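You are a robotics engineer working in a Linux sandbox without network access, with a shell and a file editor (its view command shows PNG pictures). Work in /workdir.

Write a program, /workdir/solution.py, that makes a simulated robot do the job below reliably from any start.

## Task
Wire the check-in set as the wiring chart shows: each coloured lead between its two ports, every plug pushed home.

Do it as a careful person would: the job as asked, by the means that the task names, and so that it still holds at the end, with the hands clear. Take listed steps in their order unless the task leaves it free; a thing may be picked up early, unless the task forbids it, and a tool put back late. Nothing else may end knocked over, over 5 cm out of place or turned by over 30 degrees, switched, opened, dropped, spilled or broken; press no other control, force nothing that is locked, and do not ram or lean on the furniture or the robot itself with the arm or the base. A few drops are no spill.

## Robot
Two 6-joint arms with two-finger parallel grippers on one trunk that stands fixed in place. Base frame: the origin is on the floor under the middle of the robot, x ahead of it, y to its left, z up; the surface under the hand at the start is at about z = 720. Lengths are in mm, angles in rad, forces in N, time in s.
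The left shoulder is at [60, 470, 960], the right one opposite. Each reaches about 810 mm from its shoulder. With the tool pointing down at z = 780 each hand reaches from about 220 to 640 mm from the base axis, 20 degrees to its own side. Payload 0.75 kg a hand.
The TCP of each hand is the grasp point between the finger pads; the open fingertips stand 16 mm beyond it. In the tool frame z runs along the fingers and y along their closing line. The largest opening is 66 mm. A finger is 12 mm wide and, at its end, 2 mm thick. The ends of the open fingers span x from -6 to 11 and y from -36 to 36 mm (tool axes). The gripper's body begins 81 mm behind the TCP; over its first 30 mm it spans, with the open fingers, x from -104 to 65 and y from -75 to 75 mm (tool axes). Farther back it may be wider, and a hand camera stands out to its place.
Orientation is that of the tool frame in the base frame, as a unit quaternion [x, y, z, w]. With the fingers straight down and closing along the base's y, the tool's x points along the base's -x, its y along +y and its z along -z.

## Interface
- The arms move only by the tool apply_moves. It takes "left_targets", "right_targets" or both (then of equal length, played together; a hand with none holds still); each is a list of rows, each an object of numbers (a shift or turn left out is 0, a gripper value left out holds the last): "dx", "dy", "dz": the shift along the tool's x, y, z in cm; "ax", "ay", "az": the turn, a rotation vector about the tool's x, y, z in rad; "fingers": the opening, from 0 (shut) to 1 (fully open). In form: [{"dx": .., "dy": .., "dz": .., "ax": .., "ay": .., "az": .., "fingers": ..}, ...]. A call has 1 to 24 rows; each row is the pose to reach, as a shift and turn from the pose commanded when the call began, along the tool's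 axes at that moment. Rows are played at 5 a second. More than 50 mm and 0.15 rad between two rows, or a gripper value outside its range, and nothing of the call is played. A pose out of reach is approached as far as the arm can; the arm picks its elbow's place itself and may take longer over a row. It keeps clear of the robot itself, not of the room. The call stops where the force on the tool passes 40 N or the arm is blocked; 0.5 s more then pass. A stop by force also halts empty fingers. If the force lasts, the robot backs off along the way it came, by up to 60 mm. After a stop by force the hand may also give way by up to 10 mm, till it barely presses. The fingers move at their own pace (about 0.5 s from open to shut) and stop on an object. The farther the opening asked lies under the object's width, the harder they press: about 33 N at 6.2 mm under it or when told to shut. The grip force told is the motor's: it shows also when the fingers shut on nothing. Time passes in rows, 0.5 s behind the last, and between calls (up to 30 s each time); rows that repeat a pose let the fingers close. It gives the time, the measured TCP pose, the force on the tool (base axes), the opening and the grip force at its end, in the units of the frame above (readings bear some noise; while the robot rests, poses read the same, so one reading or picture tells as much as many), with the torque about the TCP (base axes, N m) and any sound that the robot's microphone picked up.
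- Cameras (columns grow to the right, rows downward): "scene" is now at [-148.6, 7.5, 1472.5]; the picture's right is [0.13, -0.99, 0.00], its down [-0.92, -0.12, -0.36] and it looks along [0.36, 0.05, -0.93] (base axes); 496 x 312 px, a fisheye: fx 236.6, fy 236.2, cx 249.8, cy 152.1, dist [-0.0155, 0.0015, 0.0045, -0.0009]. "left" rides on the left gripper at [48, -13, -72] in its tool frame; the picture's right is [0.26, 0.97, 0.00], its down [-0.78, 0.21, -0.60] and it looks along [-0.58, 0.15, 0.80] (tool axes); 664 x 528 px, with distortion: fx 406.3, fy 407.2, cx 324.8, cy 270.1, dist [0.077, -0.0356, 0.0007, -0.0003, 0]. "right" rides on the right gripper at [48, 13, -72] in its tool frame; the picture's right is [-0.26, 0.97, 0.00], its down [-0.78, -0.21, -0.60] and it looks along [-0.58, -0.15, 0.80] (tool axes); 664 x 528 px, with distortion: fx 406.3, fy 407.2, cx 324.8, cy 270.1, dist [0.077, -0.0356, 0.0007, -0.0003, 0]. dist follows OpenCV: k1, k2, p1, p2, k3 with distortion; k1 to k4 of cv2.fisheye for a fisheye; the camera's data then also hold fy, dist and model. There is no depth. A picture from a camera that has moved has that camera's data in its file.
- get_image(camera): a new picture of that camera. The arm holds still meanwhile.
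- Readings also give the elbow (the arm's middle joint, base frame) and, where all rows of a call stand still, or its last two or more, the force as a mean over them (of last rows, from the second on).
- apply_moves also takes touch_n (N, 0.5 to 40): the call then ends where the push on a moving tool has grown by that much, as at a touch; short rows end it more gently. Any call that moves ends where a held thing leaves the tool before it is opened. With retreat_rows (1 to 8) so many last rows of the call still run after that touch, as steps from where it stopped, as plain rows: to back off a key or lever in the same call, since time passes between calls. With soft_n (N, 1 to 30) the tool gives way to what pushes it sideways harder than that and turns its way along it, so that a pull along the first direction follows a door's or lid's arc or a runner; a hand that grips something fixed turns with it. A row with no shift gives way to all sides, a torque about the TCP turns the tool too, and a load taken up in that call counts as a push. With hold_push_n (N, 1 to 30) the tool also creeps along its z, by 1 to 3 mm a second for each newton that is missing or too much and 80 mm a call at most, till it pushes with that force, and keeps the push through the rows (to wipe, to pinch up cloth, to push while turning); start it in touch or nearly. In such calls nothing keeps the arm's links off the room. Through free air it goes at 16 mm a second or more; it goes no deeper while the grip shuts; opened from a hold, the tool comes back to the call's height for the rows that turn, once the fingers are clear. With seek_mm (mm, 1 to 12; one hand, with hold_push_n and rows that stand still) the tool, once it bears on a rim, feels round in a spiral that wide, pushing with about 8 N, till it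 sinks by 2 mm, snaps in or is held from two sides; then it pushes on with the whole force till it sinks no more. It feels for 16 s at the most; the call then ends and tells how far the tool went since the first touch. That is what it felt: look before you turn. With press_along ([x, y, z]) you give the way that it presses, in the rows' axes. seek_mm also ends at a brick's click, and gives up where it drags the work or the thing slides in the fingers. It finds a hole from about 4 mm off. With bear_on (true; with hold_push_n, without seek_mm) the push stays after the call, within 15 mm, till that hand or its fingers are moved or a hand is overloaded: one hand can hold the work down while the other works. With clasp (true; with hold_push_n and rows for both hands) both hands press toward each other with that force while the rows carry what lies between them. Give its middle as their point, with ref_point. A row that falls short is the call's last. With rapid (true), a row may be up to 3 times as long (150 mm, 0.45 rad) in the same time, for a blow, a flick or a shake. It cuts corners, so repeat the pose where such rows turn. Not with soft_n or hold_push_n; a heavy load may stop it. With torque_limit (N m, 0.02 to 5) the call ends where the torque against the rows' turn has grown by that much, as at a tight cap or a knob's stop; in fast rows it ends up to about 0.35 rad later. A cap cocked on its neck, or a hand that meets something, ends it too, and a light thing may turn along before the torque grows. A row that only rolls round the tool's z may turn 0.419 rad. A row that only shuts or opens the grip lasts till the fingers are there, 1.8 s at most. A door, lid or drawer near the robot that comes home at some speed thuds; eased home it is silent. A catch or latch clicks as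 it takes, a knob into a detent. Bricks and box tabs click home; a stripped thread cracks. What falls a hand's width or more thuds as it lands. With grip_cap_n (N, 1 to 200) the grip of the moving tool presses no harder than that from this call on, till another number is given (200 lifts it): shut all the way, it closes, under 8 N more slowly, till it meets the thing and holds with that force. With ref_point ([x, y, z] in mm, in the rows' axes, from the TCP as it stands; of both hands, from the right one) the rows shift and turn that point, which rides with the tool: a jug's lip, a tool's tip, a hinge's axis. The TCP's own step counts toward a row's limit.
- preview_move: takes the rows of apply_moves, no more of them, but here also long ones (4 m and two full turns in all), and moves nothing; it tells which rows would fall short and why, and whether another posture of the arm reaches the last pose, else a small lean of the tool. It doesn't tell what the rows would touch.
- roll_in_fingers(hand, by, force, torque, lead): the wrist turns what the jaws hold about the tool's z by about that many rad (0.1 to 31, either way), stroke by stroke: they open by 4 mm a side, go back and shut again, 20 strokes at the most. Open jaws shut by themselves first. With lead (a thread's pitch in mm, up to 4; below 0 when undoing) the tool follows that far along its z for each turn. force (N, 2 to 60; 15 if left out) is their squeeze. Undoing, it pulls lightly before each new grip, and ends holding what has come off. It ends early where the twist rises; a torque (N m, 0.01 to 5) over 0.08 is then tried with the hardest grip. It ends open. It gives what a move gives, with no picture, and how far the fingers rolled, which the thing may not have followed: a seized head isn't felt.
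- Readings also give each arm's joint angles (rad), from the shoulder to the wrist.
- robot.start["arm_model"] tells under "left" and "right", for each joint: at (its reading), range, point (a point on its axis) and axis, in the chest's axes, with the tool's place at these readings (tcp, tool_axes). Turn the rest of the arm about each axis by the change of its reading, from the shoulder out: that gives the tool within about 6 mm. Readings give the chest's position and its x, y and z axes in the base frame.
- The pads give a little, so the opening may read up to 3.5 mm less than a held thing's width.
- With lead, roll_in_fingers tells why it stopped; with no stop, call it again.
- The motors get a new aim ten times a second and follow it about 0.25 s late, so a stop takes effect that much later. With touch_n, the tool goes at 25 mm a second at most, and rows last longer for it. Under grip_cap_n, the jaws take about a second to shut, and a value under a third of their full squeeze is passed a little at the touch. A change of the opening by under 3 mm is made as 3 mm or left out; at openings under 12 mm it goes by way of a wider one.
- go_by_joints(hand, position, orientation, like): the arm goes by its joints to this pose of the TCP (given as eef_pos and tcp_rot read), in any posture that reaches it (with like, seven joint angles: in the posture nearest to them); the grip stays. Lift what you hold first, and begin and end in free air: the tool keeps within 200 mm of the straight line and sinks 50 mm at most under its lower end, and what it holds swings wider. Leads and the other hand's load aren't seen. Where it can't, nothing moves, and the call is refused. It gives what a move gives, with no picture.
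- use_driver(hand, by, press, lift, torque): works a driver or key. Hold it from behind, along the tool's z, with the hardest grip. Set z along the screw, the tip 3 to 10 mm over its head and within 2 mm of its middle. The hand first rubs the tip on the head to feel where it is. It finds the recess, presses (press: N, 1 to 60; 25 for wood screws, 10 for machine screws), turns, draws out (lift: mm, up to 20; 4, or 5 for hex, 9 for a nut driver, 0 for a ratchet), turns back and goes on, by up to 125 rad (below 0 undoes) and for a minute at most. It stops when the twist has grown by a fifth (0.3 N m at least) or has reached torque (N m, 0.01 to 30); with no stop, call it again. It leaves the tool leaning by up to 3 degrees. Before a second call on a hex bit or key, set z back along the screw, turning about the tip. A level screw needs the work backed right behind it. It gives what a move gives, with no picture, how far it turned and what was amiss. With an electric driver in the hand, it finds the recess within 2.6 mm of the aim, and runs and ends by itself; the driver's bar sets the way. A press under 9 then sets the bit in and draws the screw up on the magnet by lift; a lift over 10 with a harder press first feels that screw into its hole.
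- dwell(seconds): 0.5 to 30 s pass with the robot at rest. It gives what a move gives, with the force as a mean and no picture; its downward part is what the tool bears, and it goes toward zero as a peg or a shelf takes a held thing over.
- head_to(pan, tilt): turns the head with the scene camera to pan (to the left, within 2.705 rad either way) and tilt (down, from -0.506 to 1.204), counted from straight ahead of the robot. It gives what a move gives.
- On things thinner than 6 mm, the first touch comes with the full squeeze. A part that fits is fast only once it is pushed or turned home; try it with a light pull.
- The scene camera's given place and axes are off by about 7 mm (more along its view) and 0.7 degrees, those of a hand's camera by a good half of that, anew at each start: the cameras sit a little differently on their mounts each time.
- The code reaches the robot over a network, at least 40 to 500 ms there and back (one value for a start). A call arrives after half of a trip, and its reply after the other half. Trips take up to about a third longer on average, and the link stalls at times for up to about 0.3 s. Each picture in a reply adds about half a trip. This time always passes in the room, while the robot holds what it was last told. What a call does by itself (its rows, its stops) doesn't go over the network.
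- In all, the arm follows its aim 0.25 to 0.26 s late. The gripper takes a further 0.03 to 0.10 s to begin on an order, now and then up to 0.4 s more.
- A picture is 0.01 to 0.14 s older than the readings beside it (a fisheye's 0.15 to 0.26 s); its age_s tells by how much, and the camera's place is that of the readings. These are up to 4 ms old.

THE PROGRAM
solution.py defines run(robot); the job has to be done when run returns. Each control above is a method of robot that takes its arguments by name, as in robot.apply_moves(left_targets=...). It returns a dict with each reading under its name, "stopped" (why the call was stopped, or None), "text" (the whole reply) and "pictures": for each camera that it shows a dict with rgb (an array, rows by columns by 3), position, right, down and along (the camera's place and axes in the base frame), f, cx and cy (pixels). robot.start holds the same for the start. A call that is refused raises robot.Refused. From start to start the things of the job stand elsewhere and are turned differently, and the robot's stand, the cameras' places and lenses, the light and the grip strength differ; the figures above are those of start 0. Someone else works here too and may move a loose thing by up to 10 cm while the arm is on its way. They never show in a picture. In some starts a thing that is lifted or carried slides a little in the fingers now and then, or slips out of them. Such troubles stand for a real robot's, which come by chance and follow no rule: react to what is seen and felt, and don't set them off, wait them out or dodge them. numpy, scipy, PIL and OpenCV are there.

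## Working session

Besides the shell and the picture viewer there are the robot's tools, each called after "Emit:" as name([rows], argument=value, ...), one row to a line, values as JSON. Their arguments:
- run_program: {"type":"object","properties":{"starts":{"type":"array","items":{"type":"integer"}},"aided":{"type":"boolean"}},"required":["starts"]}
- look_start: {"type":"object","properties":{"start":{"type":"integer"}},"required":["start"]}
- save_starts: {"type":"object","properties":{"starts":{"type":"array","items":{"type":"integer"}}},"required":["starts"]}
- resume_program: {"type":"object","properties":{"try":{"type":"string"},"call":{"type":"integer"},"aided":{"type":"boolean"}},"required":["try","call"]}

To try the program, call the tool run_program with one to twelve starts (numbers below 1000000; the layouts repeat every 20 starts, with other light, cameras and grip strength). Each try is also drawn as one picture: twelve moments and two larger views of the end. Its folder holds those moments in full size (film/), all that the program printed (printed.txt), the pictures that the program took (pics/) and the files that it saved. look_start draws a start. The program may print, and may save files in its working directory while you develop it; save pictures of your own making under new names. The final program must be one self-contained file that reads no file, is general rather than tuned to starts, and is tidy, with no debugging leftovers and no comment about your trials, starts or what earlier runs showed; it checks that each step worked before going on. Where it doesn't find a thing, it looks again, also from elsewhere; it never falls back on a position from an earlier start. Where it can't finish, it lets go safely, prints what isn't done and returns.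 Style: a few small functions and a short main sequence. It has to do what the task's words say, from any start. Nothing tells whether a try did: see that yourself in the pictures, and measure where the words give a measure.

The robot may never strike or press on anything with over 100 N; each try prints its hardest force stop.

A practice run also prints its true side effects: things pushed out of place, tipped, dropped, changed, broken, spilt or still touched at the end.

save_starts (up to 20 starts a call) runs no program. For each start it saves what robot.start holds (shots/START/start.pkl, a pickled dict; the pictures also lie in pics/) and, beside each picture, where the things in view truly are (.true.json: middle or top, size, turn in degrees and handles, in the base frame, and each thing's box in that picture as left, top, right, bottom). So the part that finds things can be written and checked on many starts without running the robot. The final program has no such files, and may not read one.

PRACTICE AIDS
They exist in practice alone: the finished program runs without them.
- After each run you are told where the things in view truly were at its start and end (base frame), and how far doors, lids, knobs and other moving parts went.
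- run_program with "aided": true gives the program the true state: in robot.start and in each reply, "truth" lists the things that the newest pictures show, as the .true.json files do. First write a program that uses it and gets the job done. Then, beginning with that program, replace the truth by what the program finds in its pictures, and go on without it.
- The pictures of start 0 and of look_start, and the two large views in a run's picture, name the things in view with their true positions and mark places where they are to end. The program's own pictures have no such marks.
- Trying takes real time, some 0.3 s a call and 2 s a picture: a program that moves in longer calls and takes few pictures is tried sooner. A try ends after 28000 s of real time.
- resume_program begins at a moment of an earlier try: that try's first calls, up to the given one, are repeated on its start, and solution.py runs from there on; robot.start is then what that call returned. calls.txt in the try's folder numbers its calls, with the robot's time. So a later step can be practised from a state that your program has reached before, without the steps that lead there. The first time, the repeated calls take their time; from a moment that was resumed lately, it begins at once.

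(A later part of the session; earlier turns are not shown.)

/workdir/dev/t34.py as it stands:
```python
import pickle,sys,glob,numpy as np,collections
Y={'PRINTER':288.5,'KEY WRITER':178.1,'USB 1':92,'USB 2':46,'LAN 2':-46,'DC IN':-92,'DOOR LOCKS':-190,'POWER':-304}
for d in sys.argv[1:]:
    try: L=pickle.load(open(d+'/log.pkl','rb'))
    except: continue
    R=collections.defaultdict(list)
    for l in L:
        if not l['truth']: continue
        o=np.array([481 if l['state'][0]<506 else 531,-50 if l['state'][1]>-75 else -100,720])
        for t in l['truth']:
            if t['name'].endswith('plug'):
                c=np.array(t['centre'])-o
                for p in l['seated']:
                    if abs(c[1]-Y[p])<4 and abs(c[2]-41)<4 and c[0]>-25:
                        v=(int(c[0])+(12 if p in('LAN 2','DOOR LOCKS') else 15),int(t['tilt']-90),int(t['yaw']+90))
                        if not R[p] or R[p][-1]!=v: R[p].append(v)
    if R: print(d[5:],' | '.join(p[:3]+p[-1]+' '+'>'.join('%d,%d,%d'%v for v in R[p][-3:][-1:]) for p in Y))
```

Emit:
run_program(starts=[83,65,67,68,70,72,75,78,82,66], aided=true)

```text
start 83: the program ran to its end; ended at 892 s after 766 calls; force stops 5, the hardest at 40 N; side effects: none; picture: runs/037_start83/film.png
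truly, at the start (base frame, mm): green lead middle [378.0, 177.0, 723.0]; green plug middle [494.0, 232.0, 725.0], turned -95.0 degrees; green plug middle [482.0, 100.0, 725.0], turned -95.0 degrees; orange lead middle [343.0, -150.0, 723.0]; orange plug middle [415.0, -51.0, 725.0], turned -70.0 degrees; orange plug middle [476.0, -167.0, 725.0], turned -72.0 degrees; blue lead middle [314.0, -181.0, 724.0]; blue plug middle [448.0, -105.0, 727.0], turned -81.0 degrees; blue plug middle [401.0, -275.0, 727.0], turned -100.0 degrees; red lead middle [348.0, -343.0, 723.0]; red plug middle [471.0, -304.0, 726.0], turned -103.0 degrees; red plug middle [441.0, -433.0, 726.0], turned -103.0 degrees; short rail middle [375.0, 347.0, 728.0], turned 0.0 degrees; wiring chart middle [767.0, -201.0, 853.0], turned -92.0 degrees; short rail middle [375.0, 393.0, 728.0], turned 0.0 degrees
truly, at the end (base frame, mm): green lead middle [413.0, 90.0, 740.0]; green plug middle [516.0, 188.0, 761.0], turned -90.0 degrees; orange lead middle [408.0, 10.0, 740.0]; orange plug middle [516.0, 78.0, 761.0], turned -90.0 degrees; blue lead middle [409.0, -215.0, 739.0]; blue plug middle [519.0, -290.0, 761.0], turned -90.0 degrees; red lead middle [414.0, -298.0, 742.0]; red plug middle [516.0, -404.0, 761.0], turned -91.0 degrees; short rail middle [375.0, 393.0, 728.0], turned 0.0 degrees; short rail middle [375.0, 347.0, 728.0], turned 0.0 degrees; long rail middle [430.0, 439.0, 728.0], turned 0.0 degrees; long rail middle [430.0, 485.0, 728.0], turned 0.0 degrees; side wall middle [475.0, 538.0, 754.0], turned 0.0 degrees; side wall middle [475.0, 582.0, 754.0], turned 0.0 degrees; wall stand middle [475.0, 560.0, 728.0], turned -90.0 degrees; red goal wall middle [363.0,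 705.0, 750.0], turned -90.0 degrees
[47] r30 bLAN [-71, -3, 9] put
[84] l35 gA [-34, 199, -5] f-0.5 in@10 ok@22-35s/0.9,-0.4 x-0.1 USB 1
[171] l35 gC [-22, 333, 29] f-0.3 in@10 ok@22-42sss/3.0,-0.8 x-0.0 PRINTER
[258] r30 oC [-101, 54, 19] put
[293] r30 oA [-35, -68, 3] f0.6 in@10 ok@28-35ss/1.3,-0.3 x0.3 USB 2
[377] l30 oC [-46, 154, 2] f-0.6 in@15 ok@22-35s/1.2,-0.1 x0.1 KEY WRITER
[456] r16 rDC [-75, -336, -13] f1.2 in@5 ok@28-35/1.4,-1.4 x0.5 POWER
[531] r30 bLAN [-67, -128, -32] f1.2 in@5 ok@28-35ss/2.2,-1.0 x0.2 LAN 2
[605] r30 rDC [-45, -207, -13] f1.7 in@5 ok@28-35s/3.0,-1.2 x0.1 DC IN
[680] r30 bLAN [-115, -184, -25] f0.7 in@5 ok@33-35/4.5,-1.0 x-0.1 DOOR LOCKS
review x-0.2 x-0.1 x-0.1 x0.1 x0.3 x-0.0 x0.9 x-0.6
All leads are plugged in.
calls 766 t 891.7 cpu 114 MB 206

start 65: the program ran to its end; ended at 1674 s after 1162 calls; force stops 7, the hardest at 50 N; side effects: none; picture: runs/037_start65/film.png
truly, at the start (base frame, mm): green lead middle [262.0, 72.0, 724.0]; green plug middle [355.0, 173.0, 725.0], turned -69.0 degrees; green plug middle [378.0, 38.0, 725.0], turned -71.0 degrees; orange lead middle [290.0, -43.0, 724.0]; orange plug middle [401.0, -14.0, 726.0], turned -111.0 degrees; orange plug middle [391.0, -134.0, 725.0], turned -108.0 degrees; blue lead middle [289.0, -138.0, 723.0]; blue plug middle [409.0, -84.0, 727.0], turned -96.0 degrees; blue plug middle [394.0, -215.0, 727.0], turned -96.0 degrees; red lead middle [322.0, -272.0, 723.0]; red plug middle [458.0, -272.0, 726.0], turned -125.0 degrees; red plug middle [382.0, -380.0, 726.0], turned -125.0 degrees; short rail middle [325.0, 397.0, 728.0], turned 0.0 degrees; short rail middle [325.0, 443.0, 728.0], turned 0.0 degrees; long rail middle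 [380.0, 489.0, 728.0], turned 0.0 degrees
truly, at the end (base frame, mm): green lead middle [338.0, 157.0, 732.0]; green plug middle [466.0, 238.0, 761.0], turned -90.0 degrees; orange lead middle [329.0, 15.0, 732.0]; blue lead middle [360.0, -155.0, 739.0]; blue plug middle [468.0, -240.0, 761.0], turned -92.0 degrees; red lead middle [365.0, -255.0, 741.0]; red plug middle [466.0, -142.0, 761.0], turned -90.0 degrees; red plug middle [466.0, -354.0, 761.0], turned -90.0 degrees; short rail middle [325.0, 397.0, 728.0], turned 0.0 degrees; short rail middle [325.0, 443.0, 728.0], turned 0.0 degrees; long rail middle [380.0, 489.0, 728.0], turned 0.0 degrees; long rail middle [380.0, 535.0, 728.0], turned 0.0 degrees; side wall middle [425.0, 588.0, 754.0], turned 0.0 degrees; side wall middle [425.0, 632.0, 754.0], turned 0.0 degrees; wall stand middle [425.0, 610.0, 728.0], turned -90.0 degrees; red goal wall middle [314.0, 755.0, 750.0], turned -90.0 degrees
 [-44, -1, -7] L(4,0,0,26)r5 put
[127] DRAW oC [-46, -33, -36] drag l0.5 [-89, -1, -39] by [-28.6  30. ] L(0,0,21)r5 w2.8
[155] r20 rDC [-86, -337, -35] f1.3 in@5 ok@22-35/1.2,-0.9 x-0.3 POWER
[233] l30 gC [-111, 229, 34] f-0.5 in@15 ok@22-35/3.2,-0.9 x0.1 PRINTER
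[319] DRAW gA [-47, 39, -18] drag l0.3 [-172, 104, -66] by [-28.1  30. ] L(0,0,14)r5 w2.1
[346] DRAW oC [-99, 51, -45] drag l0.5 [-213, 115, -4] by [ 20. -30.] L(0,0,21)r5 w0.0
[375] r30 bLAN [-62, -43, -12] f0.5 in@5 ok@28-35ss/1.9,-0.8 x0.2 LAN 2
[456] r30 bLAN [-74, -167, -6] L(4,0,0,32)r5 f0.4 in@5 ok@28-35s/1.1,-0.8 x-0.2 DOOR LOCKS
[538] DRAW rDC [-10, -229, -31] drag r0.3 [-139, -189, 10] by [-60.   0.] L(0,0,21)r5 w2.7
[563] DRAW oC [-99, 52, -47] drag l0.5 [-135, 90, -45] by [ 20. -30.] L(0,0,21)r-3 w3.0
[587] DRAW gA [-56, 32, -26] drag l0.3 [-171, 115, -67] by [-18.5  30. ] L(0,0,14)r4 w2.1
[612] DRAW oC [-101, 51, -54] drag l0.5 [-211, 121, 5] by [ 20. -30.] L(0,0,21)r5 w0.0
[639] DRAW gA [-75, 61, -30] drag l0.3 [-192, 145, -63] by [ 0.5 30. ] L(0,0,21)r5 w2.3
[663] r30 oA [-85, -86, -29] f1.0 in@10 ok@28-35ss/0.4,-0.5 x0.2 USB 2
[744] r30 rDC [-60, -198, -7] L(39,-12,0,0)r5 nofeel nofeel nofeel nofeel put
[796] r25 rDC [-62, -101, 18] f1.6 in@5 ok@28-35ss/2.3,-1.4 x0.1 DC IN
[872] DRAW oC [-102, 74, -51] drag l0.3 [-134, 116, -53] by [ 20. -30.] L(0,0,21)r-3 w3.3
[889] DRAW oC [-87, 43, -61] drag l0.5 [-186, 132, 7] by [ 12.1 -30. ] L(0,0,21)r5 w2.5
[911] DRAW gA [-36, 46, -23] drag l0.5 [-91, 70, -18] by [-39.3  30. ] L(0,0,21)r-3 w3.0
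[931] DRAW oC [-87, 85, -33] drag l0.5 [-212, 125, 12] by [ 12.4 -30. ] L(0,0,21)r5 w0.0
[954] DRAW oC [-87, 85, -32] drag l0.5 [-219, 129, -2] by [ 12.4 -30. ] L(0,0,21)r5 w0.0
[978] DRAW oC [-87, 85, -33] drag l0.5 [-212, 126, 5] by [ 12.5 -30. ] L(0,0,21)r5 w0.0
[1000] DRAW oC [-87, 85, -33] drag l0.5 [-211, 124, 15] by [ 12.4 -30. ] L(0,0,21)r5 w0.0
[1023] DRAW oC [-88, 85, -33] drag l0.5 [-218, 125, 5] by [ 12.5 -30. ] L(0,0,21)r5 w0.0
[1044] DRAW oC [-87, 85, -33] drag l0.5 [-206, 126, 15] by [ 12.4 -30. ] L(0,0,21)r5 w0.0
[1065] DRAW oC [-87, 85, -33] drag l0.5 [-211, 123, 15] by [ 12.4 -30. ] L(0,0,21)r5 w0.0
[1089] DRAW oC [-87, 85, -33] drag l0.5 [-211, 124, 15] by [ 12.4 -30. ] L(0,0,21)r5 w0.0
[1111] DRAW oC [-87, 85, -33] drag l0.5 [-212, 125, 12] by [ 12.3 -30. ] L(0,0,21)r5 w0.0
[1149] DRAW oC [-87, 85, -32] drag l0.5 [-205, 125, 16] by [ 12.4 -30. ] L(0,0,21)r5 w2.4
Not plugged in: USB 1, KEY WRITER
calls 1162 t 1674.3 cpu 196 MB 204

start 67: the program ran to its end; ended at 971 s after 759 calls; force stops 5, the hardest at 40 N; side effects: none; picture: runs/037_start67/film.png
truly, at the start (base frame, mm): green lead middle [287.0, 283.0, 723.0]; green plug middle [409.0, 323.0, 725.0], turned -103.0 degrees; green plug middle [380.0, 194.0, 725.0], turned -103.0 degrees; orange lead middle [305.0, -48.0, 723.0]; orange plug middle [413.0, 23.0, 725.0], turned -88.0 degrees; orange plug middle [418.0, -109.0, 725.0], turned -88.0 degrees; blue lead middle [336.0, -144.0, 725.0]; blue plug middle [447.0, -75.0, 727.0], turned -88.0 degrees; blue plug middle [451.0, -207.0, 727.0], turned -88.0 degrees; red lead middle [339.0, -241.0, 723.0]; red plug middle [441.0, -163.0, 726.0], turned -83.0 degrees; red plug middle [457.0, -294.0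, 726.0], turned -83.0 degrees; short rail middle [325.0, 397.0, 728.0], turned 0.0 degrees; short rail middle [325.0, 443.0, 728.0], turned 0.0 degrees
truly, at the end (base frame, mm): green lead middle [363.0, 140.0, 742.0]; green plug middle [466.0, 238.0, 761.0], turned -90.0 degrees; orange lead middle [358.0, 63.0, 740.0]; orange plug middle [466.0, 128.0, 761.0], turned -90.0 degrees; blue lead middle [359.0, -169.0, 740.0]; blue plug middle [469.0, -240.0, 761.0], turned -90.0 degrees; red lead middle [365.0, -248.0, 740.0]; red plug middle [466.0, -142.0, 761.0], turned -90.0 degrees; red plug middle [466.0, -354.0, 761.0], turned -90.0 degrees; short rail middle [325.0, 397.0, 728.0], turned 0.0 degrees; short rail middle [325.0, 443.0, 728.0], turned 0.0 degrees; long rail middle [380.0, 489.0, 728.0], turned 0.0 degrees; long rail middle [380.0, 535.0, 728.0], turned 0.0 degrees; side wall middle [425.0, 588.0, 754.0], turned 0.0 degrees; side wall middle [425.0, 632.0, 754.0], turned 0.0 degrees; wall stand middle [425.0, 610.0, 728.0], turned -90.0 degrees
[45] r30 bLAN [-22, -24, 1] put
[79] l30 oC [-53, 73, 2] f-0.0 in@15 ok@22-35s/0.2,-0.2 x-0.7 KEY WRITER
[165] r30 oA [-47, -61, -30] f0.7 in@10 ok@28-35ss/0.8,-0.5 x-0.0 USB 2
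[247] l30 gA [-86, 242, -13] f0.8 in@10 ok@28-35ss/0.9,-0.9 x-0.6 USB 1
[332] l30 gC [-59, 370, 46] f-0.4 in@15 ok@28-35/1.2,-0.8 x-0.4 PRINTER
[413] r16 bLAN [-21, -153, 22] L(4,0,0,32)r5 f1.0 in@5 ok@28-35s/1.2,-1.1 x-0.3 DOOR LOCKS
[497] r30 bLAN [-61, -136, -10] L(8,0,0,25)r4 f0.7 in@5 ok@28-35ss/1.1,-0.4 x0.2 LAN 2
[573] r30 rDC [-24, -110, 3] f1.6 in@10 ok@28-35s/1.7,-1.0 x0.2 DC IN
[645] r16 rDC [-9, -244, 4] f1.1 NOIN@0 f1.3 in@10 ok@33-35s/2.1,-1.3 x-0.2 POWER
review x-0.1 x-0.4 x-0.0 x0.1 x0.1 x-0.3 x-0.0 x-0.7
All leads are plugged in.
calls 759 t 970.8 cpu 93 MB 204

start 68: the program ran to its end; ended at 1210 s after 847 calls; force stops 4, the hardest at 40 N; side effects: none; picture: runs/037_start68/film.png
truly, at the start (base frame, mm): green lead middle [284.0, 130.0, 723.0]; green plug middle [389.0, 204.0, 725.0], turned -85.0 degrees; green plug middle [400.0, 73.0, 725.0], turned -85.0 degrees; orange lead middle [330.0, -109.0, 723.0]; orange plug middle [412.0, -9.0, 725.0], turned -70.0 degrees; orange plug middle [457.0, -133.0, 725.0], turned -70.0 degrees; blue lead middle [277.0, -22.0, 724.0]; blue plug middle [394.0, 37.0, 727.0], turned -94.0 degrees; blue plug middle [386.0, -95.0, 727.0], turned -93.0 degrees; red lead middle [281.0, -317.0, 723.0]; red plug middle [391.0, -249.0, 726.0], turned -89.0 degrees; red plug middle [394.0, -381.0, 726.0], turned -89.0 degrees; short rail middle [325.0, 397.0, 728.0], turned 0.0 degrees; short rail middle [325.0, 443.0, 728.0], turned 0.0 degrees
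truly, at the end (base frame, mm): green lead middle [363.0, 142.0, 740.0]; green plug middle [466.0, 238.0, 761.0], turned -90.0 degrees; orange lead middle [358.0, 62.0, 740.0]; blue lead middle [359.0, -166.0, 739.0]; blue plug middle [469.0, -240.0, 761.0], turned -90.0 degrees; red lead middle [364.0, -248.0, 742.0]; red plug middle [466.0, -142.0, 761.0], turned -90.0 degrees; red plug middle [466.0, -354.0, 761.0], turned -91.0 degrees; short rail middle [325.0, 397.0, 728.0], turned 0.0 degrees; short rail middle [325.0, 443.0, 728.0], turned 0.0 degrees; long rail middle [380.0, 489.0, 728.0], turned 0.0 degrees; long rail middle [380.0, 535.0, 728.0], turned 0.0 degrees; side wall middle [425.0, 588.0, 754.0], turned 0.0 degrees; side wall middle [425.0, 632.0, 754.0], turned 0.0 degrees; wall stand middle [425.0, 610.0, 728.0], turned -90.0 degrees
[43] r30 bLAN [-83, -46, -3] put
[78] r25 oA [-10, -78, 21] put
[116] r30 rDC [-74, -199, 1] f0.8 in@10 ok@28-35ss/1.4,-0.8 x-0.4 DC IN
[201] r16 rDC [-71, -335, -36] f0.9 in@5 ok@22-35s/1.3,-0.7 x-0.2 POWER
[294] r30 bLAN [-74, 89, 33] f0.4 in@5 ok@28-35ss/1.3,-0.6 x0.2 LAN 2
[376] l30 oC [-55, 44, 13] put
[404] r30 bLAN [-62, -157, -7] put
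[435] l30 gC [-77, 255, 4] f-0.7 in@10 ok@28-35/1.8,-1.3 x-0.5 PRINTER
[523] l30 gA [-65, 122, -12] f-0.0 in@15 ok@28-35sss/0.5,-0.6 x-0.6 USB 1
[611] l30 oC [-53, 42, 5] f-0.3 in@15 ok@22-35s/1.1,-0.2 x0.9 KEY WRITER
[691] r30 oA [-32, 5, -12] f1.0 in@10 ok@28-35ss/1.0,-0.4 x-0.1 USB 2
[762] r30 bLAN [-56, -166, -10] f-1.2 in@5 ok@28-35s/1.4,-0.4 x-0.2 DOOR LOCKS
review x-0.0 x-0.4 x-0.1 x-0.4 x0.1 x-0.5 x-0.7+ x-0.7
All leads are plugged in.
calls 847 t 1209.4 cpu 124 MB 205

start 70: the program ran to its end; ended at 1070 s after 811 calls; force stops 4, the hardest at 40 N; side effects: none; picture: runs/037_start70/film.png
truly, at the start (base frame, mm): green lead middle [283.0, 155.0, 723.0]; green plug middle [411.0, 164.0, 725.0], turned -117.0 degrees; green plug middle [352.0, 46.0, 725.0], turned -117.0 degrees; orange lead middle [313.0, -115.0, 723.0]; orange plug middle [411.0, -35.0, 725.0], turned -82.0 degrees; orange plug middle [433.0, -165.0, 725.0], turned -82.0 degrees; blue lead middle [257.0, -150.0, 724.0]; blue plug middle [361.0, -75.0, 728.0], turned -84.0 degrees; blue plug middle [378.0, -203.0, 727.0], turned -85.0 degrees; red lead middle [269.0, -289.0, 723.0]; red plug middle [394.0, -254.0, 726.0], turned -105.0 degrees; red plug middle [360.0, -381.0, 726.0], turned -105.0 degrees; short rail middle [325.0, 397.0, 728.0], turned 0.0 degrees; short rail middle [325.0, 443.0, 728.0], turned 0.0 degrees
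truly, at the end (base frame, mm): green lead middle [363.0, 141.0, 740.0]; green plug middle [466.0, 238.0, 761.0], turned -90.0 degrees; orange lead middle [358.0, 66.0, 740.0]; orange plug middle [466.0, 128.0, 761.0], turned -90.0 degrees; blue lead middle [359.0, -168.0, 743.0]; red lead middle [364.0, -249.0, 742.0]; red plug middle [466.0, -142.0, 761.0], turned -90.0 degrees; red plug middle [466.0, -354.0, 761.0], turned -90.0 degrees; short rail middle [325.0, 397.0, 728.0], turned 0.0 degrees; short rail middle [325.0, 443.0, 728.0], turned 0.0 degrees; long rail middle [380.0, 489.0, 728.0], turned 0.0 degrees; long rail middle [380.0, 535.0, 728.0], turned 0.0 degrees; side wall middle [425.0, 588.0, 754.0], turned 0.0 degrees; side wall middle [425.0, 632.0, 754.0], turned 0.0 degrees; wall stand middle [425.0, 610.0, 728.0], turned -90.0 degrees
[43] r30 bLAN [-108, -23, 6] put
[78] l25 gC [-56, 208, -26] f-1.1 in@10 ok@22-35/1.0,-0.7 x-0.7 PRINTER
[162] l25 gA [-116, 88, -35] f-0.2 in@5 ok@22-35ss/1.6,-0.9 x-0.7 USB 1
[243] l30 oC [-54, 18, 8] f-0.6 in@10 ok@22-35ss/1.7,-0.2 x0.7 KEY WRITER
[325] DRAW oA [-31, -117, -36] drag r0.5 [-75, -84, -40] by [-43.6  30. ] L(0,0,21)r-3 w4.2
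[350] DRAW oA [-73, -77, -34] drag l0.5 [-148, -17, -44] by [-2.1 30. ] L(0,0,14)r5 w2.4
[375] r30 oA [-82, -57, -42] L(0,0,0,33)r5 f0.9 NOIN@9 f1.1 NOIN@9 f0.8 in@5 ok@33-35sss/2.1,-0.9 x-0.1 USB 2
[496] r20 rDC [-106, -334, -15] f1.0 in@10 ok@28-35s/2.1,-1.3 x0.1 POWER
[574] r30 bLAN [-92, -94, -48] f0.9 in@5 ok@28-35s/2.2,-1.4 x0.3 LAN 2
[648] r30 rDC [-72, -206, -11] f1.1 in@10 ok@28-35s/1.6,-0.6 x-0.2 DC IN
[723] r30 bLAN [-90, -156, -8] f-0.1 in@5 ok@33-35/2.6,0.4 x-0.3 DOOR LOCKS
review x-0.2 x-0.1 x0.1 x-0.0 x-0.0 x0.1 x-1.1 x-0.6
All leads are plugged in.
calls 811 t 1070.2 cpu 109 MB 205

start 72: the program ran to its end; ended at 1003 s after 740 calls; force stops 6, the hardest at 40 N; side effects: none; picture: runs/037_start72/film.png
truly, at the start (base frame, mm): green lead middle [341.0, 174.0, 723.0]; green plug middle [406.0, 284.0, 725.0], turned -61.0 degrees; green plug middle [470.0, 169.0, 725.0], turned -61.0 degrees; orange lead middle [323.0, 51.0, 725.0]; orange plug middle [437.0, 105.0, 726.0], turned -95.0 degrees; orange plug middle [430.0, -19.0, 725.0], turned -96.0 degrees; blue lead middle [376.0, 7.0, 723.0]; blue plug middle [502.0, 39.0, 727.0], turned -105.0 degrees; blue plug middle [467.0, -88.0, 727.0], turned -106.0 degrees; red lead middle [363.0, -375.0, 723.0]; red plug middle [445.0, -276.0, 726.0], turned -70.0 degrees; red plug middle [490.0, -400.0, 726.0], turned -70.0 degrees
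truly, at the end (base frame, mm): green lead middle [413.0, 141.0, 742.0]; green plug middle [516.0, 42.0, 761.0], turned -91.0 degrees; orange lead middle [408.0, 62.0, 740.0]; orange plug middle [516.0, -4.0, 761.0], turned -90.0 degrees; blue lead middle [409.0, -169.0, 739.0]; red lead middle [414.0, -247.0, 743.0]; red plug middle [516.0, -354.0, 761.0], turned -90.0 degrees; short rail middle [375.0, 397.0, 728.0], turned 0.0 degrees; short rail middle [375.0, 443.0, 728.0], turned 0.0 degrees; long rail middle [430.0, 489.0, 728.0], turned 0.0 degrees; long rail middle [430.0, 535.0, 728.0], turned 0.0 degrees; side wall middle [475.0, 588.0, 754.0], turned 0.0 degrees; side wall middle [475.0, 632.0, 754.0], turned 0.0 degrees; wall stand middle [475.0, 610.0, 728.0], turned -90.0 degrees; red goal wall middle [364.0, 755.0, 750.0], turned -90.0 degrees; corner post middle [304.0, 760.0, 762.0], turned -90.0 degrees
[43] r35 oA [-85, 29, -6] put
[79] r30 bLAN [-52, -41, -15] f1.1 in@5 ok@28-35/1.1,-1.1 x-0.3 DOOR LOCKS
[162] r35 bLAN [-18, 92, 40] f1.1 in@5 ok@28-35sss/0.8,-0.6 x-0.0 LAN 2
[251] r16 rDC [-71, -221, 20] f1.4 in@10 ok@33-35ss/1.9,-0.8 x-0.1 DC IN
[338] r25 rDC [-28, -347, -35] f1.1 in@10 ok@33-35s/3.0,-1.0 x-0.2 POWER
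[420] l30 oC [-79, 156, -5] f-0.3 in@10 ok@22-35s/0.4,-0.1 x0.6 KEY WRITER
[495] r35 oA [-63, 120, 28] f1.1 in@10 ok@28-35sss/1.0,-0.3 x0.3 USB 2
[575] l30 gC [-112, 341, 29] f-0.4 in@15 ok@22-35s/0.5,-0.1 x-0.7 PRINTER
[653] l30 gA [-48, 226, 29] f0.9 in@10 ok@28-35ss/1.0,-1.0 x-1.2 USB 1
review x-0.6 x-0.1 x-0.5 x-0.6 x-0.2 x0.1 x-2.1 x-0.5
All leads are plugged in.
calls 740 t 1002.6 cpu 112 MB 206

start 75: the program ran to its end; ended at 1066 s after 775 calls; force stops 5, the hardest at 40 N; side effects: none; picture: runs/037_start75/film.png
truly, at the start (base frame, mm): green lead middle [294.0, 202.0, 723.0]; green plug middle [422.0, 208.0, 725.0], turned -118.0 degrees; green plug middle [360.0, 91.0, 725.0], turned -118.0 degrees; orange lead middle [296.0, -184.0, 724.0]; orange plug middle [348.0, -67.0, 726.0], turned -54.0 degrees; orange plug middle [425.0, -174.0, 725.0], turned -55.0 degrees; blue lead middle [268.0, -169.0, 724.0]; blue plug middle [392.0, -119.0, 727.0], turned -101.0 degrees; blue plug middle [367.0, -250.0, 728.0], turned -94.0 degrees; red lead middle [305.0, -337.0, 723.0]; red plug middle [432.0, -316.0, 726.0], turned -111.0 degrees; red plug middle [384.0, -439.0, 726.0], turned -111.0 degrees; short rail middle [325.0, 347.0, 728.0], turned 0.0 degrees; short rail middle [325.0, 393.0, 728.0], turned 0.0 degrees
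truly, at the end (base frame, mm): green lead middle [363.0, 91.0, 740.0]; green plug middle [466.0, -8.0, 761.0], turned -91.0 degrees; orange lead middle [358.0, 12.0, 740.0]; orange plug middle [466.0, 78.0, 761.0], turned -90.0 degrees; orange plug middle [466.0, -54.0, 761.0], turned -90.0 degrees; blue lead middle [359.0, -222.0, 739.0]; blue plug middle [469.0, -290.0, 761.0], turned -90.0 degrees; red lead middle [364.0, -297.0, 743.0]; red plug middle [466.0, -192.0, 761.0], turned -90.0 degrees; red plug middle [466.0, -404.0, 761.0], turned -90.0 degrees; short rail middle [325.0, 393.0, 728.0], turned 0.0 degrees; short rail middle [325.0, 347.0, 728.0], turned 0.0 degrees; long rail middle [380.0, 439.0, 728.0], turned 0.0 degrees; long rail middle [380.0, 485.0, 728.0], turned 0.0 degrees; side wall middle [425.0, 538.0, 754.0], turned 0.0 degrees; side wall middle [425.0, 582.0, 754.0], turned 0.0 degrees
[50] l35 gA [-107, 185, -28] nofeel put
[89] r25 oC [-120, 42, 36] put
[127] r30 oA [-37, -71, -20] f1.5 in@10 ok@22-35ss/2.2,-0.8 x-0.2 USB 2
[211] l30 oC [-45, 175, 6] f-0.0 in@15 ok@22-35s/0.8,-0.1 x-0.5 KEY WRITER
[294] r30 rDC [-34, -221, -22] f1.5 in@5 ok@22-35s/1.6,-1.1 x-0.5 DC IN
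[376] r16 rDC [-83, -346, -40] f1.5 in@10 ok@33-35s/1.8,-1.4 x-0.6 POWER
[460] r25 bLAN [-102, -150, -14] f0.6 in@5 ok@28-35s/1.5,-0.9 x-0.4 DOOR LOCKS
[541] r30 bLAN [-75, -18, 13] f1.1 in@5 ok@28-35s/1.6,-0.4 x-0.4 LAN 2
[615] l30 gC [-42, 306, 20] f0.4 in@10 ok@22-35/0.9,-0.9 x-0.4 PRINTER
[690] l30 gA [-45, 88, -18] f1.1 in@10 ok@28-35sss/0.8,-0.6 x-0.6 USB 1
review x-0.3 x-0.2 x-0.9 x-1.1 x-0.3 x-0.7 x-0.5 x-0.8
All leads are plugged in.
calls 775 t 1065.8 cpu 107 MB 205

start 78: the program ran to its end; ended at 1015 s after 760 calls; force stops 4, the hardest at 40 N; side effects: none; picture: runs/037_start78/film.png
truly, at the start (base frame, mm): green lead middle [329.0, 197.0, 723.0]; green plug middle [406.0, 299.0, 725.0], turned -68.0 degrees; green plug middle [456.0, 176.0, 725.0], turned -68.0 degrees; orange lead middle [368.0, -60.0, 723.0]; orange plug middle [452.0, -152.0, 725.0], turned -100.0 degrees; blue lead middle [351.0, -58.0, 724.0]; blue plug middle [444.0, 31.0, 727.0], turned -78.0 degrees; blue plug middle [477.0, -91.0, 727.0], turned -74.0 degrees; red lead middle [378.0, -302.0, 723.0]; red plug middle [500.0, -259.0, 726.0], turned -101.0 degrees; short rail middle [375.0, 397.0, 728.0], turned 0.0 degrees; short rail middle [375.0, 443.0, 728.0], turned 0.0 degrees
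truly, at the end (base frame, mm): green lead middle [413.0, 141.0, 740.0]; green plug middle [516.0, 238.0, 761.0], turned -90.0 degrees; orange lead middle [408.0, 63.0, 740.0]; blue lead middle [409.0, -165.0, 739.0]; red lead middle [414.0, -248.0, 742.0]; red plug middle [516.0, -354.0, 761.0], turned -90.0 degrees; short rail middle [375.0, 397.0, 728.0], turned 0.0 degrees; short rail middle [375.0, 443.0, 728.0], turned 0.0 degrees; long rail middle [430.0, 489.0, 728.0], turned 0.0 degrees; long rail middle [430.0, 535.0, 728.0], turned 0.0 degrees; side wall middle [475.0, 588.0, 754.0], turned 0.0 degrees; side wall middle [475.0, 632.0, 754.0], turned 0.0 degrees; wall stand middle [475.0, 610.0, 728.0], turned -90.0 degrees
[43] r16 rDC [-41, -342, -12] f1.3 in@10 ok@22-35/1.3,-1.1 x-0.2 POWER
[125] l30 gC [-111, 355, 22] f-0.5 in@10 ok@28-35s/1.5,-0.6 x-0.2 PRINTER
[208] r30 bLAN [-42, -38, 15] f0.7 in@5 ok@28-42s/2.9,-1.1 x0.1 DOOR LOCKS
[290] r35 oA [-63, -104, -10] put
[321] r30 bLAN [-78, 80, 49] f1.0 in@5 ok@28-35ss/2.4,-1.2 x0.2 LAN 2
[401] l30 gA [-62, 232, 23] f0.3 in@5 ok@28-35ss/1.1,-0.5 x-0.3 USB 1
[477] DRAW rDC [-15, -213, -12] drag r0.5 [-69, -203, -14] by [-59.8 -30. ] L(0,12,0)r5 w2.7
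[504] l35 oC [-19, 28, -12] f-0.2 in@10 ok@22-35ss/1.6,0.1 x-0.1 KEY WRITER
[595] r30 rDC [-72, -247, -16] f1.2 in@10 ok@28-35ss/2.0,-1.4 x-0.1 DC IN
[675] r35 oA [-38, -3, -15] f1.4 in@5 ok@22-35ss/2.1,-0.9 x-0.4 USB 2
review x-0.6 x-0.0 x-0.4 x-0.0 x-0.6 x-0.2 x-0.9 x-0.1
All leads are plugged in.
calls 760 t 1015.1 cpu 92 MB 205

start 82: the program ran to its end; ended at 980 s after 706 calls; force stops 3, the hardest at 40 N; side effects: none; picture: runs/037_start82/film.png
truly, at the start (base frame, mm): green lead middle [267.0, 183.0, 723.0]; green plug middle [394.0, 205.0, 725.0], turned -111.0 degrees; green plug middle [348.0, 82.0, 725.0], turned -110.0 degrees; orange lead middle [320.0, 77.0, 724.0]; orange plug middle [448.0, 85.0, 725.0], turned -117.0 degrees; orange plug middle [388.0, -32.0, 725.0], turned -117.0 degrees; blue lead middle [249.0, 3.0, 724.0]; blue plug middle [378.0, 27.0, 727.0], turned -110.0 degrees; blue plug middle [333.0, -97.0, 727.0], turned -110.0 degrees; red lead middle [319.0, -323.0, 723.0]; red plug middle [445.0, -292.0, 726.0], turned -107.0 degrees; red plug middle [406.0, -419.0, 726.0], turned -107.0 degrees; wiring chart middle [733.0, -59.0, 853.0], turned -82.0 degrees; short rail middle [325.0, 397.0, 728.0], turned 0.0 degrees; short rail middle [325.0, 443.0, 728.0], turned 0.0 degrees
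truly, at the end (base frame, mm): green lead middle [363.0, 140.0, 740.0]; green plug middle [466.0, 42.0, 761.0], turned -90.0 degrees; orange lead middle [358.0, 64.0, 741.0]; orange plug middle [466.0, 128.0, 761.0], turned -90.0 degrees; orange plug middle [466.0, -4.0, 762.0], turned -91.0 degrees; blue lead middle [359.0, -169.0, 739.0]; blue plug middle [469.0, -240.0, 761.0], turned -90.0 degrees; red lead middle [364.0, -247.0, 743.0]; red plug middle [466.0, -142.0, 761.0], turned -90.0 degrees; red plug middle [466.0, -354.0, 761.0], turned -90.0 degrees; short rail middle [325.0, 397.0, 728.0], turned 0.0 degrees; short rail middle [325.0, 443.0, 728.0], turned 0.0 degrees; long rail middle [380.0, 489.0, 728.0], turned 0.0 degrees; long rail middle [380.0, 535.0, 728.0], turned 0.0 degrees; side wall middle [425.0, 588.0, 754.0], turned 0.0 degrees; side wall middle [425.0, 632.0, 754.0], turned 0.0 degrees
[49] r30 bLAN [-136, -51, -20] f-0.1 in@5 ok@28-35s/1.2,0.0 x-0.3 DOOR LOCKS
[131] r30 bLAN [-92, 72, 43] f0.6 in@5 ok@28-35ss/0.9,-0.4 x-0.2 LAN 2
[214] l30 gA [-119, 127, -20] f0.6 in@10 ok@22-35s/0.9,-0.5 x-1.1 USB 1
[295] l30 gC [-70, 255, 7] f0.7 in@15 ok@22-35/0.7,-0.7 x-1.0 PRINTER
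[381] r30 rDC [-21, -246, -17] f1.7 in@10 ok@22-35ss/2.0,-1.0 x-0.7 DC IN
[468] r20 rDC [-62, -373, -46] f1.6 in@10 ok@28-35/1.6,-1.0 x-0.3 POWER
[546] l25 oC [-19, 127, -32] f0.1 in@15 ok@22-35ss/0.5,-0.0 x-0.1 KEY WRITER
[623] l30 oA [-80, 12, -27] f1.7 in@5 ok@28-35ss/0.9,0.2 x-0.5 USB 2
review x-0.8 x-0.3 x-1.1 x-0.7 x-0.0 x-0.6 x0.3 x-0.1
All leads are plugged in.
calls 706 t 980.1 cpu 81 MB 204

start 66: the program ran to its end; ended at 1004 s after 741 calls; force stops 5, the hardest at 40 N; side effects: none; picture: runs/037_start66/film.png
truly, at the start (base frame, mm): green lead middle [395.0, 232.0, 723.0]; green plug middle [504.0, 299.0, 725.0], turned -89.0 degrees; green plug middle [506.0, 167.0, 725.0], turned -89.0 degrees; orange lead middle [351.0, 35.0, 723.0]; orange plug middle [479.0, 29.0, 725.0], turned -124.0 degrees; orange plug middle [406.0, -81.0, 725.0], turned -124.0 degrees; blue lead middle [351.0, -153.0, 723.0]; blue plug middle [480.0, -97.0, 727.0], turned -106.0 degrees; blue plug middle [443.0, -224.0, 727.0], turned -106.0 degrees; red lead middle [389.0, -378.0, 723.0]; red plug middle [498.0, -308.0, 726.0], turned -88.0 degrees; red plug middle [503.0, -440.0, 726.0], turned -88.0 degrees; short rail middle [375.0, 347.0, 728.0], turned 0.0 degrees
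truly, at the end (base frame, mm): green lead middle [413.0, 90.0, 742.0]; green plug middle [516.0, 188.0, 761.0], turned -90.0 degrees; orange lead middle [408.0, 13.0, 740.0]; blue lead middle [412.0, -238.0, 740.0]; blue plug middle [519.0, -290.0, 761.0], turned -90.0 degrees; red lead middle [414.0, -298.0, 742.0]; red plug middle [516.0, -404.0, 761.0], turned -90.0 degrees; short rail middle [375.0, 393.0, 728.0], turned 0.0 degrees; short rail middle [375.0, 347.0, 728.0], turned 0.0 degrees; long rail middle [430.0, 439.0, 728.0], turned 0.0 degrees; long rail middle [430.0, 485.0, 728.0], turned 0.0 degrees; side wall middle [475.0, 538.0, 754.0], turned 0.0 degrees; side wall middle [475.0, 582.0, 754.0], turned 0.0 degrees; wall stand middle [475.0, 560.0, 728.0], turned -90.0 degrees; red goal wall middle [363.0, 705.0, 750.0], turned -90.0 degrees; corner post middle [304.0, 710.0, 762.0], turned -90.0 degrees
[46] l30 oC [-39, 121, -33] f0.1 in@10 ok@22-35s/1.0,0.1 x-0.2 KEY WRITER
[142] r30 oA [-112, 11, -34] L(-4,0,0,33)r5 f1.3 in@5 ok@28-35ss/1.1,-0.7 x-0.3 USB 2
[227] l35 gA [-10, 268, 1] f1.4 in@5 ok@28-35ss/1.0,-0.9 x-0.9 USB 1
[309] DRAW gC [-26, 373, 43] drag l0.5 [-69, 332, 43] by [-48.5 -30. ] L(0,0,21)r5 w2.7
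[351] l30 gC [-73, 342, 43] f0.7 in@10 ok@28-35s/1.0,-1.2 x-0.7 PRINTER
[429] r30 bLAN [-39, -1, -17] f0.9 in@5 ok@28-35s/1.1,-0.6 x-0.1 LAN 2
[502] r16 rDC [-12, -339, 2] f1.6 in@5 ok@28-35s/1.7,-0.8 x0.0 POWER
[579] r30 rDC [-18, -209, -7] f2.0 in@10 ok@28-35/1.5,-1.0 x-0.3 DC IN
[652] r30 bLAN [-76, -125, 1] L(12,0,0,32)r5 f0.5 in@5 ok@28-35/1.5,-0.4 x-0.3 DOOR LOCKS
review x-0.8 x-0.2 x-0.4 x-0.3 x-0.3 x-0.5 x-1.7 x-0.7
All leads are plugged in.
calls 741 t 1003.8 cpu 95 MB 206
```

```bash
cd /workdir && python3 dev/t34.py runs/037_* && head -c 1500 runs/037_start65/printed.txt; grep -n "OVER\|SEARCH\|STEP\|DONE" runs/037_start65/log.txt | head -90 | cut -c1-260; python3 dev/top.py 037_start65 3 0.62 0 1 2 3 4 5 6 7 10 14 18 22
```

```text
037_start65 PRIR 0,1,0 | KEYR  | USB1  | USB2 0,1,1 | LAN2 0,0,0 | DC N 0,0,0 | DOOS -1,1,-2 | POWR 0,1,0
037_start66 PRIR 0,0,0 | KEYR 0,1,0 | USB1 0,1,-1 | USB2 0,0,0 | LAN2 0,0,0 | DC N 0,1,0 | DOOS 0,0,0 | POWR 0,1,0
037_start67 PRIR 0,0,0 | KEYR 0,1,0 | USB1 0,1,0 | USB2 0,1,0 | LAN2 0,0,0 | DC N 0,0,0 | DOOS 0,0,0 | POWR 0,0,0
037_start68 PRIR 0,1,0 | KEYR 0,1,0 | USB1 0,1,-1 | USB2 0,1,0 | LAN2 0,0,0 | DC N 0,0,0 | DOOS 0,0,0 | POWR 0,0,-1
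037_start70 PRIR 0,1,0 | KEYR 0,2,0 | USB1 0,1,0 | USB2 0,1,0 | LAN2 0,0,0 | DC N 0,0,0 | DOOS 0,0,0 | POWR 0,1,0
037_start72 PRIR 0,0,0 | KEYR 0,1,0 | USB1 0,0,-1 | USB2 0,0,0 | LAN2 0,0,0 | DC N 0,0,1 | DOOS 0,0,0 | POWR 0,0,0
037_start75 PRIR 0,0,0 | KEYR 0,1,0 | USB1 0,0,-1 | USB2 0,1,0 | LAN2 0,0,0 | DC N 0,0,0 | DOOS 0,0,0 | POWR 0,0,0
037_start78 PRIR 0,1,0 | KEYR 0,0,0 | USB1 0,0,-1 | USB2 0,0,0 | LAN2 0,0,0 | DC N 0,0,0 | DOOS 0,0,0 | POWR 0,0,0
037_start82 PRIR 0,0,0 | KEYR 0,1,0 | USB1 0,1,0 | USB2 0,-3,-1 | LAN2 0,0,0 | DC N 0,0,0 | DOOS 0,0,0 | POWR 0,-1,0
037_start83 PRIR 0,0,0 | KEYR 0,0,0 | USB1 0,1,0 | USB2 0,1,1 | LAN2 0,0,0 | DC N 0,0,0 | DOOS 0,0,0 | POWR 0,1,-1
[50] l30 gA [-89, 92, 19] put
[86] l35 gA [-44, -1, -7] L(4,0,0,26)r5 put
[127] DRAW oC [-46, -33, -36] drag l0.5 [-89, -1, -39] by [-28.6  30. ] L(0,0,21)r5 w2.8
[155] r20 rDC [-86, -337, -35] f1.3 in@5 ok@22-35/1.2,-0.9 x-0.3 POWER
[233] l30 gC [-111, 229, 34] f-0.5 in@15 ok@22-35/3.2,-0.9 x0.1 PRINTER
[319] DRAW gA [-47, 39, -18] drag l0.3 [-172, 104, -66] by [-28.1  30. ] L(0,0,14)r5 w2.1
[346] DRAW oC [-99, 51, -45] drag l0.5 [-213, 115, -4] by [ 20. -30.] L(0,0,21)r5 w0.0
[375] r30 bLAN [-62, -43, -12] f0.5 in@5 ok@28-35ss/1.9,-0.8 x0.2 LAN 2
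[456] r30 bLAN [-74, -167, -6] L(4,0,0,32)r5 f0.4 in@5 ok@28-35s/1.1,-0.8 x-0.2 DOOR LOCKS
[538] DRAW rDC [-10, -229, -31] drag r0.3 [-139, -189, 10] by [-60.   0.] L(0,0,21)r5 w2.7
[563] DRAW oC [-99, 52, -47] drag l0.5 [-135, 90, -45] by [ 20. -30.] L(0,0,21)r-3 w3.0
[587] DRAW gA [-56, 32, -26] drag l0.3 [-171, 115, -67] by [-18.5  30. ] L(0,0,14)r4 w2.1
[612] DRAW oC [-101, 51, -54] drag l0.5 [-211, 121, 5] by [ 20. -30.] L(0,0,21)r5 w0.0
[639] DRAW gA [-75, 61, -30] drag l0.3 [-192, 145, -63] by [ 0.5 30. ] L(0,0,21)r5 w2.3
[663] r30 oA [-85, -86, -29] f1.0 in@10 ok@28-35ss/0.4,-0.5 x0.2 USB 2
[744] r30 rDC [-60, -198, -7] L(39,-12,0,0)r5 nofeel nofeel nofeel nofeel put
[796] r25 rDC [-62, -101, 18] f1.6 in@5 ok@28-35ss/2.3,-1.4 x0.1 DC IN
[872] DRAW oC [-102, 74, -51] drag l0.3 [-134, 116, -53] by [ 20. -30.] L(0,0,21)r-3 w3.3
[889] DRAW oC [-87, 43, -61] drag l0.5 [-186, 132, 7] by [ 12.1 -30. ] L(0,0,21)r5 w2.5
[911] DRAW g8:[49] OVER {('green', 'orange'): 3, ('orange', 'green'): 1, ('orange', 'blue'): 3}
9:[49] SEARCH from 17 [('bLAN', [-60, -36, -6], 1.0), ('bLAN', [-75, -167, -6], 0.98), ('rDC', [-86, -338, -35], 1.0), ('rDC', [-11, -230, -35], 1.0), ('oA', [-75, -88, -18], 1.0), ('gA', [-89, 92, 19], 0.98), ('oC', [-66, 31, -21], 1.0), ('gC', [-112, 228, 21
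10:[49]   STEP LAN 2 [(415, True), (574, False)]
11:[49]   STEP DOOR LOCKS [(418, True), (578, False)]
12:[49]   STEP POWER [(400, True), (570, False)]
13:[49]   STEP DC IN [(862, True), (551, False)]
14:[49]   STEP USB 2 [(661, True), (497, False)]
15:[49]   STEP USB 1 [(398, True), (175, False)]
16:[49]   STEP KEY WRITER [(383, True), (485, False)]
17:[49]   STEP PRINTER [(400, True), (570, False)]
27:[70] DONE [50] l30 gA [-89, 92, 19] put
28:[85] OVER {('green', 'orange'): 5, ('orange', 'green'): 1, ('orange', 'blue'): 3}
29:[85] SEARCH from 70 [('bLAN', [-75, -167, -6], 1.0), ('bLAN', [-61, -41, -10], 0.93), ('rDC', [-10, -229, -35], 1.0), ('rDC', [-86, -338, -35], 0.98), ('oA', [-75, -88, -15], 0.98), ('gA', [-44, -1, -7], 1.0), ('oC', [-33, -36, -24], 0.82), ('gC', [-111, 22
30:[85]   STEP DOOR LOCKS [(419, True), (579, False)]
31:[85]   STEP LAN 2 [(876, True), (576, False)]
32:[85]   STEP DC IN [(862, True), (550, False)]
33:[85]   STEP POWER [(400, True), (570, False)]
34:[85]   STEP USB 2 [(583, True), (528, False)]
35:[85]   STEP USB 1 [(425, True), (325, False)]
36:[85]   STEP KEY WRITER [(385, True), (493, False)]
37:[85]   STEP PRINTER [(400, True), (570, False)]
48:[110] DONE [86] l35 gA [-44, -1, -7] L(4,0,0,26)r5 put
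49:[127] OVER {('green', 'orange'): 5, ('orange', 'green'): 2, ('orange', 'blue'): 3}
50:[127] SEARCH from 110 [('bLAN', [-74, -166, -6], 1.0), ('bLAN', [-62, -43, -12], 0.91), ('rDC', [-10, -229, -34], 1.0), ('rDC', [-86, -338, -35], 0.98), ('oA', [-76, -87, -12], 1.0), ('gA', [-47, 43, 3], 1.0), ('oC', [-46, -33, -36], 0.85), ('gC', [-111, 22
51:[127]   STEP DOOR LOCKS [(418, True), (579, False)]
52:[127]   STEP LAN 2 [(461, True), (577, False)]
53:[127]   STEP DC IN [(863, True), (552, False)]
54:[127]   STEP POWER [(400, True), (570, False)]
55:[127]   STEP USB 2 [(671, True), (527, False)]
56:[127]   STEP USB 1 [(428, True), (541, False)]
57:[127]   STEP KEY WRITER [(388, True), (512, False)]
58:[127]   STEP PRINTER [(400, True), (570, False)]
62:[140] DONE [127] DRAW oC [-46, -33, -36] drag l0.5 [-89, -1, -39] by [-28.6  30. ] L(0,0,21)r5 w2.8
63:[155] OVER {('green', 'orange'): 5, ('orange', 'green'): 4, ('orange', 'blue'): 3}
64:[155] SEARCH from 140 [('bLAN', [-62, -43, -12], 1.0), ('bLAN', [-75, -167, -7], 0.85), ('rDC', [-10, -229, -35], 1.0), ('rDC', [-86, -337, -35], 1.0), ('oA', [-76, -87, -12], 0.8), ('gA', [-48, 49, 2], 1.0), ('oC', [-77, -2, -43], 1.0), ('gC', [-111, 229, 
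65:[155]   STEP LAN 2 [(415, True), (570, False)]
66:[155]   STEP DOOR LOCKS [(419, True), (578, False)]
67:[155]   STEP DC IN [(862, True), (551, False)]
68:[155]   STEP POWER [(400, True), (570, False)]
69:[155]   STEP USB 2 [(677, True), (515, False)]
70:[155]   STEP USB 1 [(427, True), (533, False)]
71:[155]   STEP KEY WRITER [(425, True), (695, False)]
72:[155]   STEP PRINTER [(400, True), (570, False)]
105:[220] DONE [155] r20 rDC [-86, -337, -35] f1.3 in@5 ok@22-35/1.2,-0.9 x-0.3 POWER
106:[233] OVER {('green', 'orange'): 5, ('orange', 'green'): 7, ('orange', 'blue'): 3}
107:[233] SEARCH from 220 [('bLAN', [-62, -43, -12], 1.0), ('bLAN', [-75, -166, -6], 0.98), ('rDC', [-10, -228, -31], 1.0), ('oA', [-76, -87, -12], 1.0), ('gA', [-48, 48, 2], 0.73), ('oC', [-77, -2, -42], 0.93), ('gC', [-111, 229, 34], 0.91)]
108:[233]   STEP LAN 2 [(14, True), (173, False)]
109:[233]   STEP DOOR LOCKS [(19, True), (179, False)]
110:[233]   STEP DC IN [(428, True), (116, False)]
111:[233]   STEP USB 2 [(678, True), (115, False)]
112:[233]   STEP USB 1 [(26, True), (502, False)]
113:[233]   STEP KEY WRITER [(25, True), (295, False)]
114:[233]   STEP PRINTER [(0, True), (170, False)]
150:[306] DONE [233] l30 gC [-111, 229, 34] f-0.5 in@15 ok@22-35/3.2,-0.9 x0.1 PRINTER
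151:[319] OVER {('green', 'orange'): 5, ('orange', 'green'): 7, ('orange', 'blue'): 3}
152:[319] SEARCH from 306 [('bLAN', [-62, -43, -12], 1.0), ('bLAN', [-75, -166, -6], 0.95), ('rDC', [-10, -229, -31], 0.96), ('oA', [-76, -87, -12], 1.0), ('gA', [-47, 39, -18], 0.81), ('oC', [-69, 25, -40], 0.76)]
153:[319]   STEP LAN 2 [(15, True), (174, False)]
154:[319]   STEP DOOR LOCKS [(18, True), (179, False)]
155:[319]   STEP DC IN [(428, True), (117, False)]
156:[319]   STEP USB 2 [(739, True), (96, False)]
157:[319]   STEP USB 1 [(-8, True), (470, False)]
158:[319]   STEP KEY WRITER [(9, True), (216, False)]
162:[333] DONE [319] DRAW gA [-47, 39, -18] drag l0.3 [-172, 104, -66] by [-28.1  30. ] L(0,0,14)r5 w2.1
163:[346] OVER {('green', 'orange'): 5, ('orange', 'green'): 7, ('orange', 'blue'): 3}
164:[346] SEARCH from 333 [('bLAN', [-62, -43, -12], 1.0), ('bLAN', [-75, -167, -6], 1.0), ('rDC', [-10, -229, -31], 1.0), ('oA', [-77, -88, -20], 1.0), ('gA', [-75, 64, -23], 0.83), ('oC', [-99, 51, -45], 0.96)]
165:[346]   STEP LAN 2 [(17, True), (174, False)]
166:[346]   STEP DOOR LOCKS [(19, True), (179, False)]
167:[346]   STEP DC IN [(425, True), (116, False)]
168:[346]   STEP USB 2 [(313, True), (92, False)]
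169:[346]   STEP USB 1 [(29, True), (1048, False)]
170:[346]   STEP KEY WRITER [(5, True), (196, False)]
182:[362] DONE [346] DRAW oC [-99, 51, -45] drag l0.5 [-213, 115, -4] by [ 20. -30.] L(0,0,21)r5 w0.0
183:[375] OVER {('green', 'orange'): 5, ('orange', 'green'): 7, ('orange', 'blue'): 3}
184:[375] SEARCH from 362 [('bLAN', [-62, -43, -12], 1.0), ('bLAN', [-75, -167, -6], 1.0), ('rDC', [-10, -228, -31], 1.0), ('oA', [-77, -88, -20], 1.0), ('gA', [-75, 64, -24], 0.71), ('oC', [-99, 51, -45], 0.89)]
185:[375]   STEP LAN 2 [(17, True), (170, False)]
186:[375]   STEP DOOR LOCKS [(19, True), (179, False)]
187:[375]   STEP DC IN [(425, True), (116, False)]
188:[375]   STEP USB 2 [(312, True), (92, False)]
189:[375]   STEP USB 1 [(30, True), (1048, False)]
190:[375]   STEP KEY WRITER [(30, True), (522, False)]
227:[442] DONE [375] r30 bLAN [-62, -43, -12] f0.5 in@5 ok@28-35ss/1.9,-0.8 x0.2 LAN 2
228:[455] OVER {('green', 'orange'): 5, ('orange', 'green'): 7, ('orange', 'blue'): 3}
229:[455] SEARCH from 442 [('bLAN', [-74, -167, -6], 0.82), ('rDC', [-10, -229, -31], 1.0), ('oA', [-80, -87, -28], 1.0), ('gA', [-75, 64, -23], 0.75), ('oC', [-99, 52, -46], 0.87)]
230:[455]   STEP DOOR LOCKS [(-16, True), (144, False)]
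231:[455]   STEP DC IN [(417, True), (116, False)]
232:[455]   STEP USB 2 [(314, True), (102, False)]
233:[455]   STEP USB 1 [(30, True), (1047, False)]
234:[455]   STEP KEY WRITER [(31, True), (523, False)]
270:[527] DONE [456] r30 bLAN [-74, -167, -6] L(4,0,0,32)r5 f0.4 in@5 ok@28-35s/1.1,-0.8 x-0.2 DOOR LOCKS
271:[538] OVER {('green', 'orange'): 5, ('orange', 'green'): 7, ('orange', 'blue'): 5}
```

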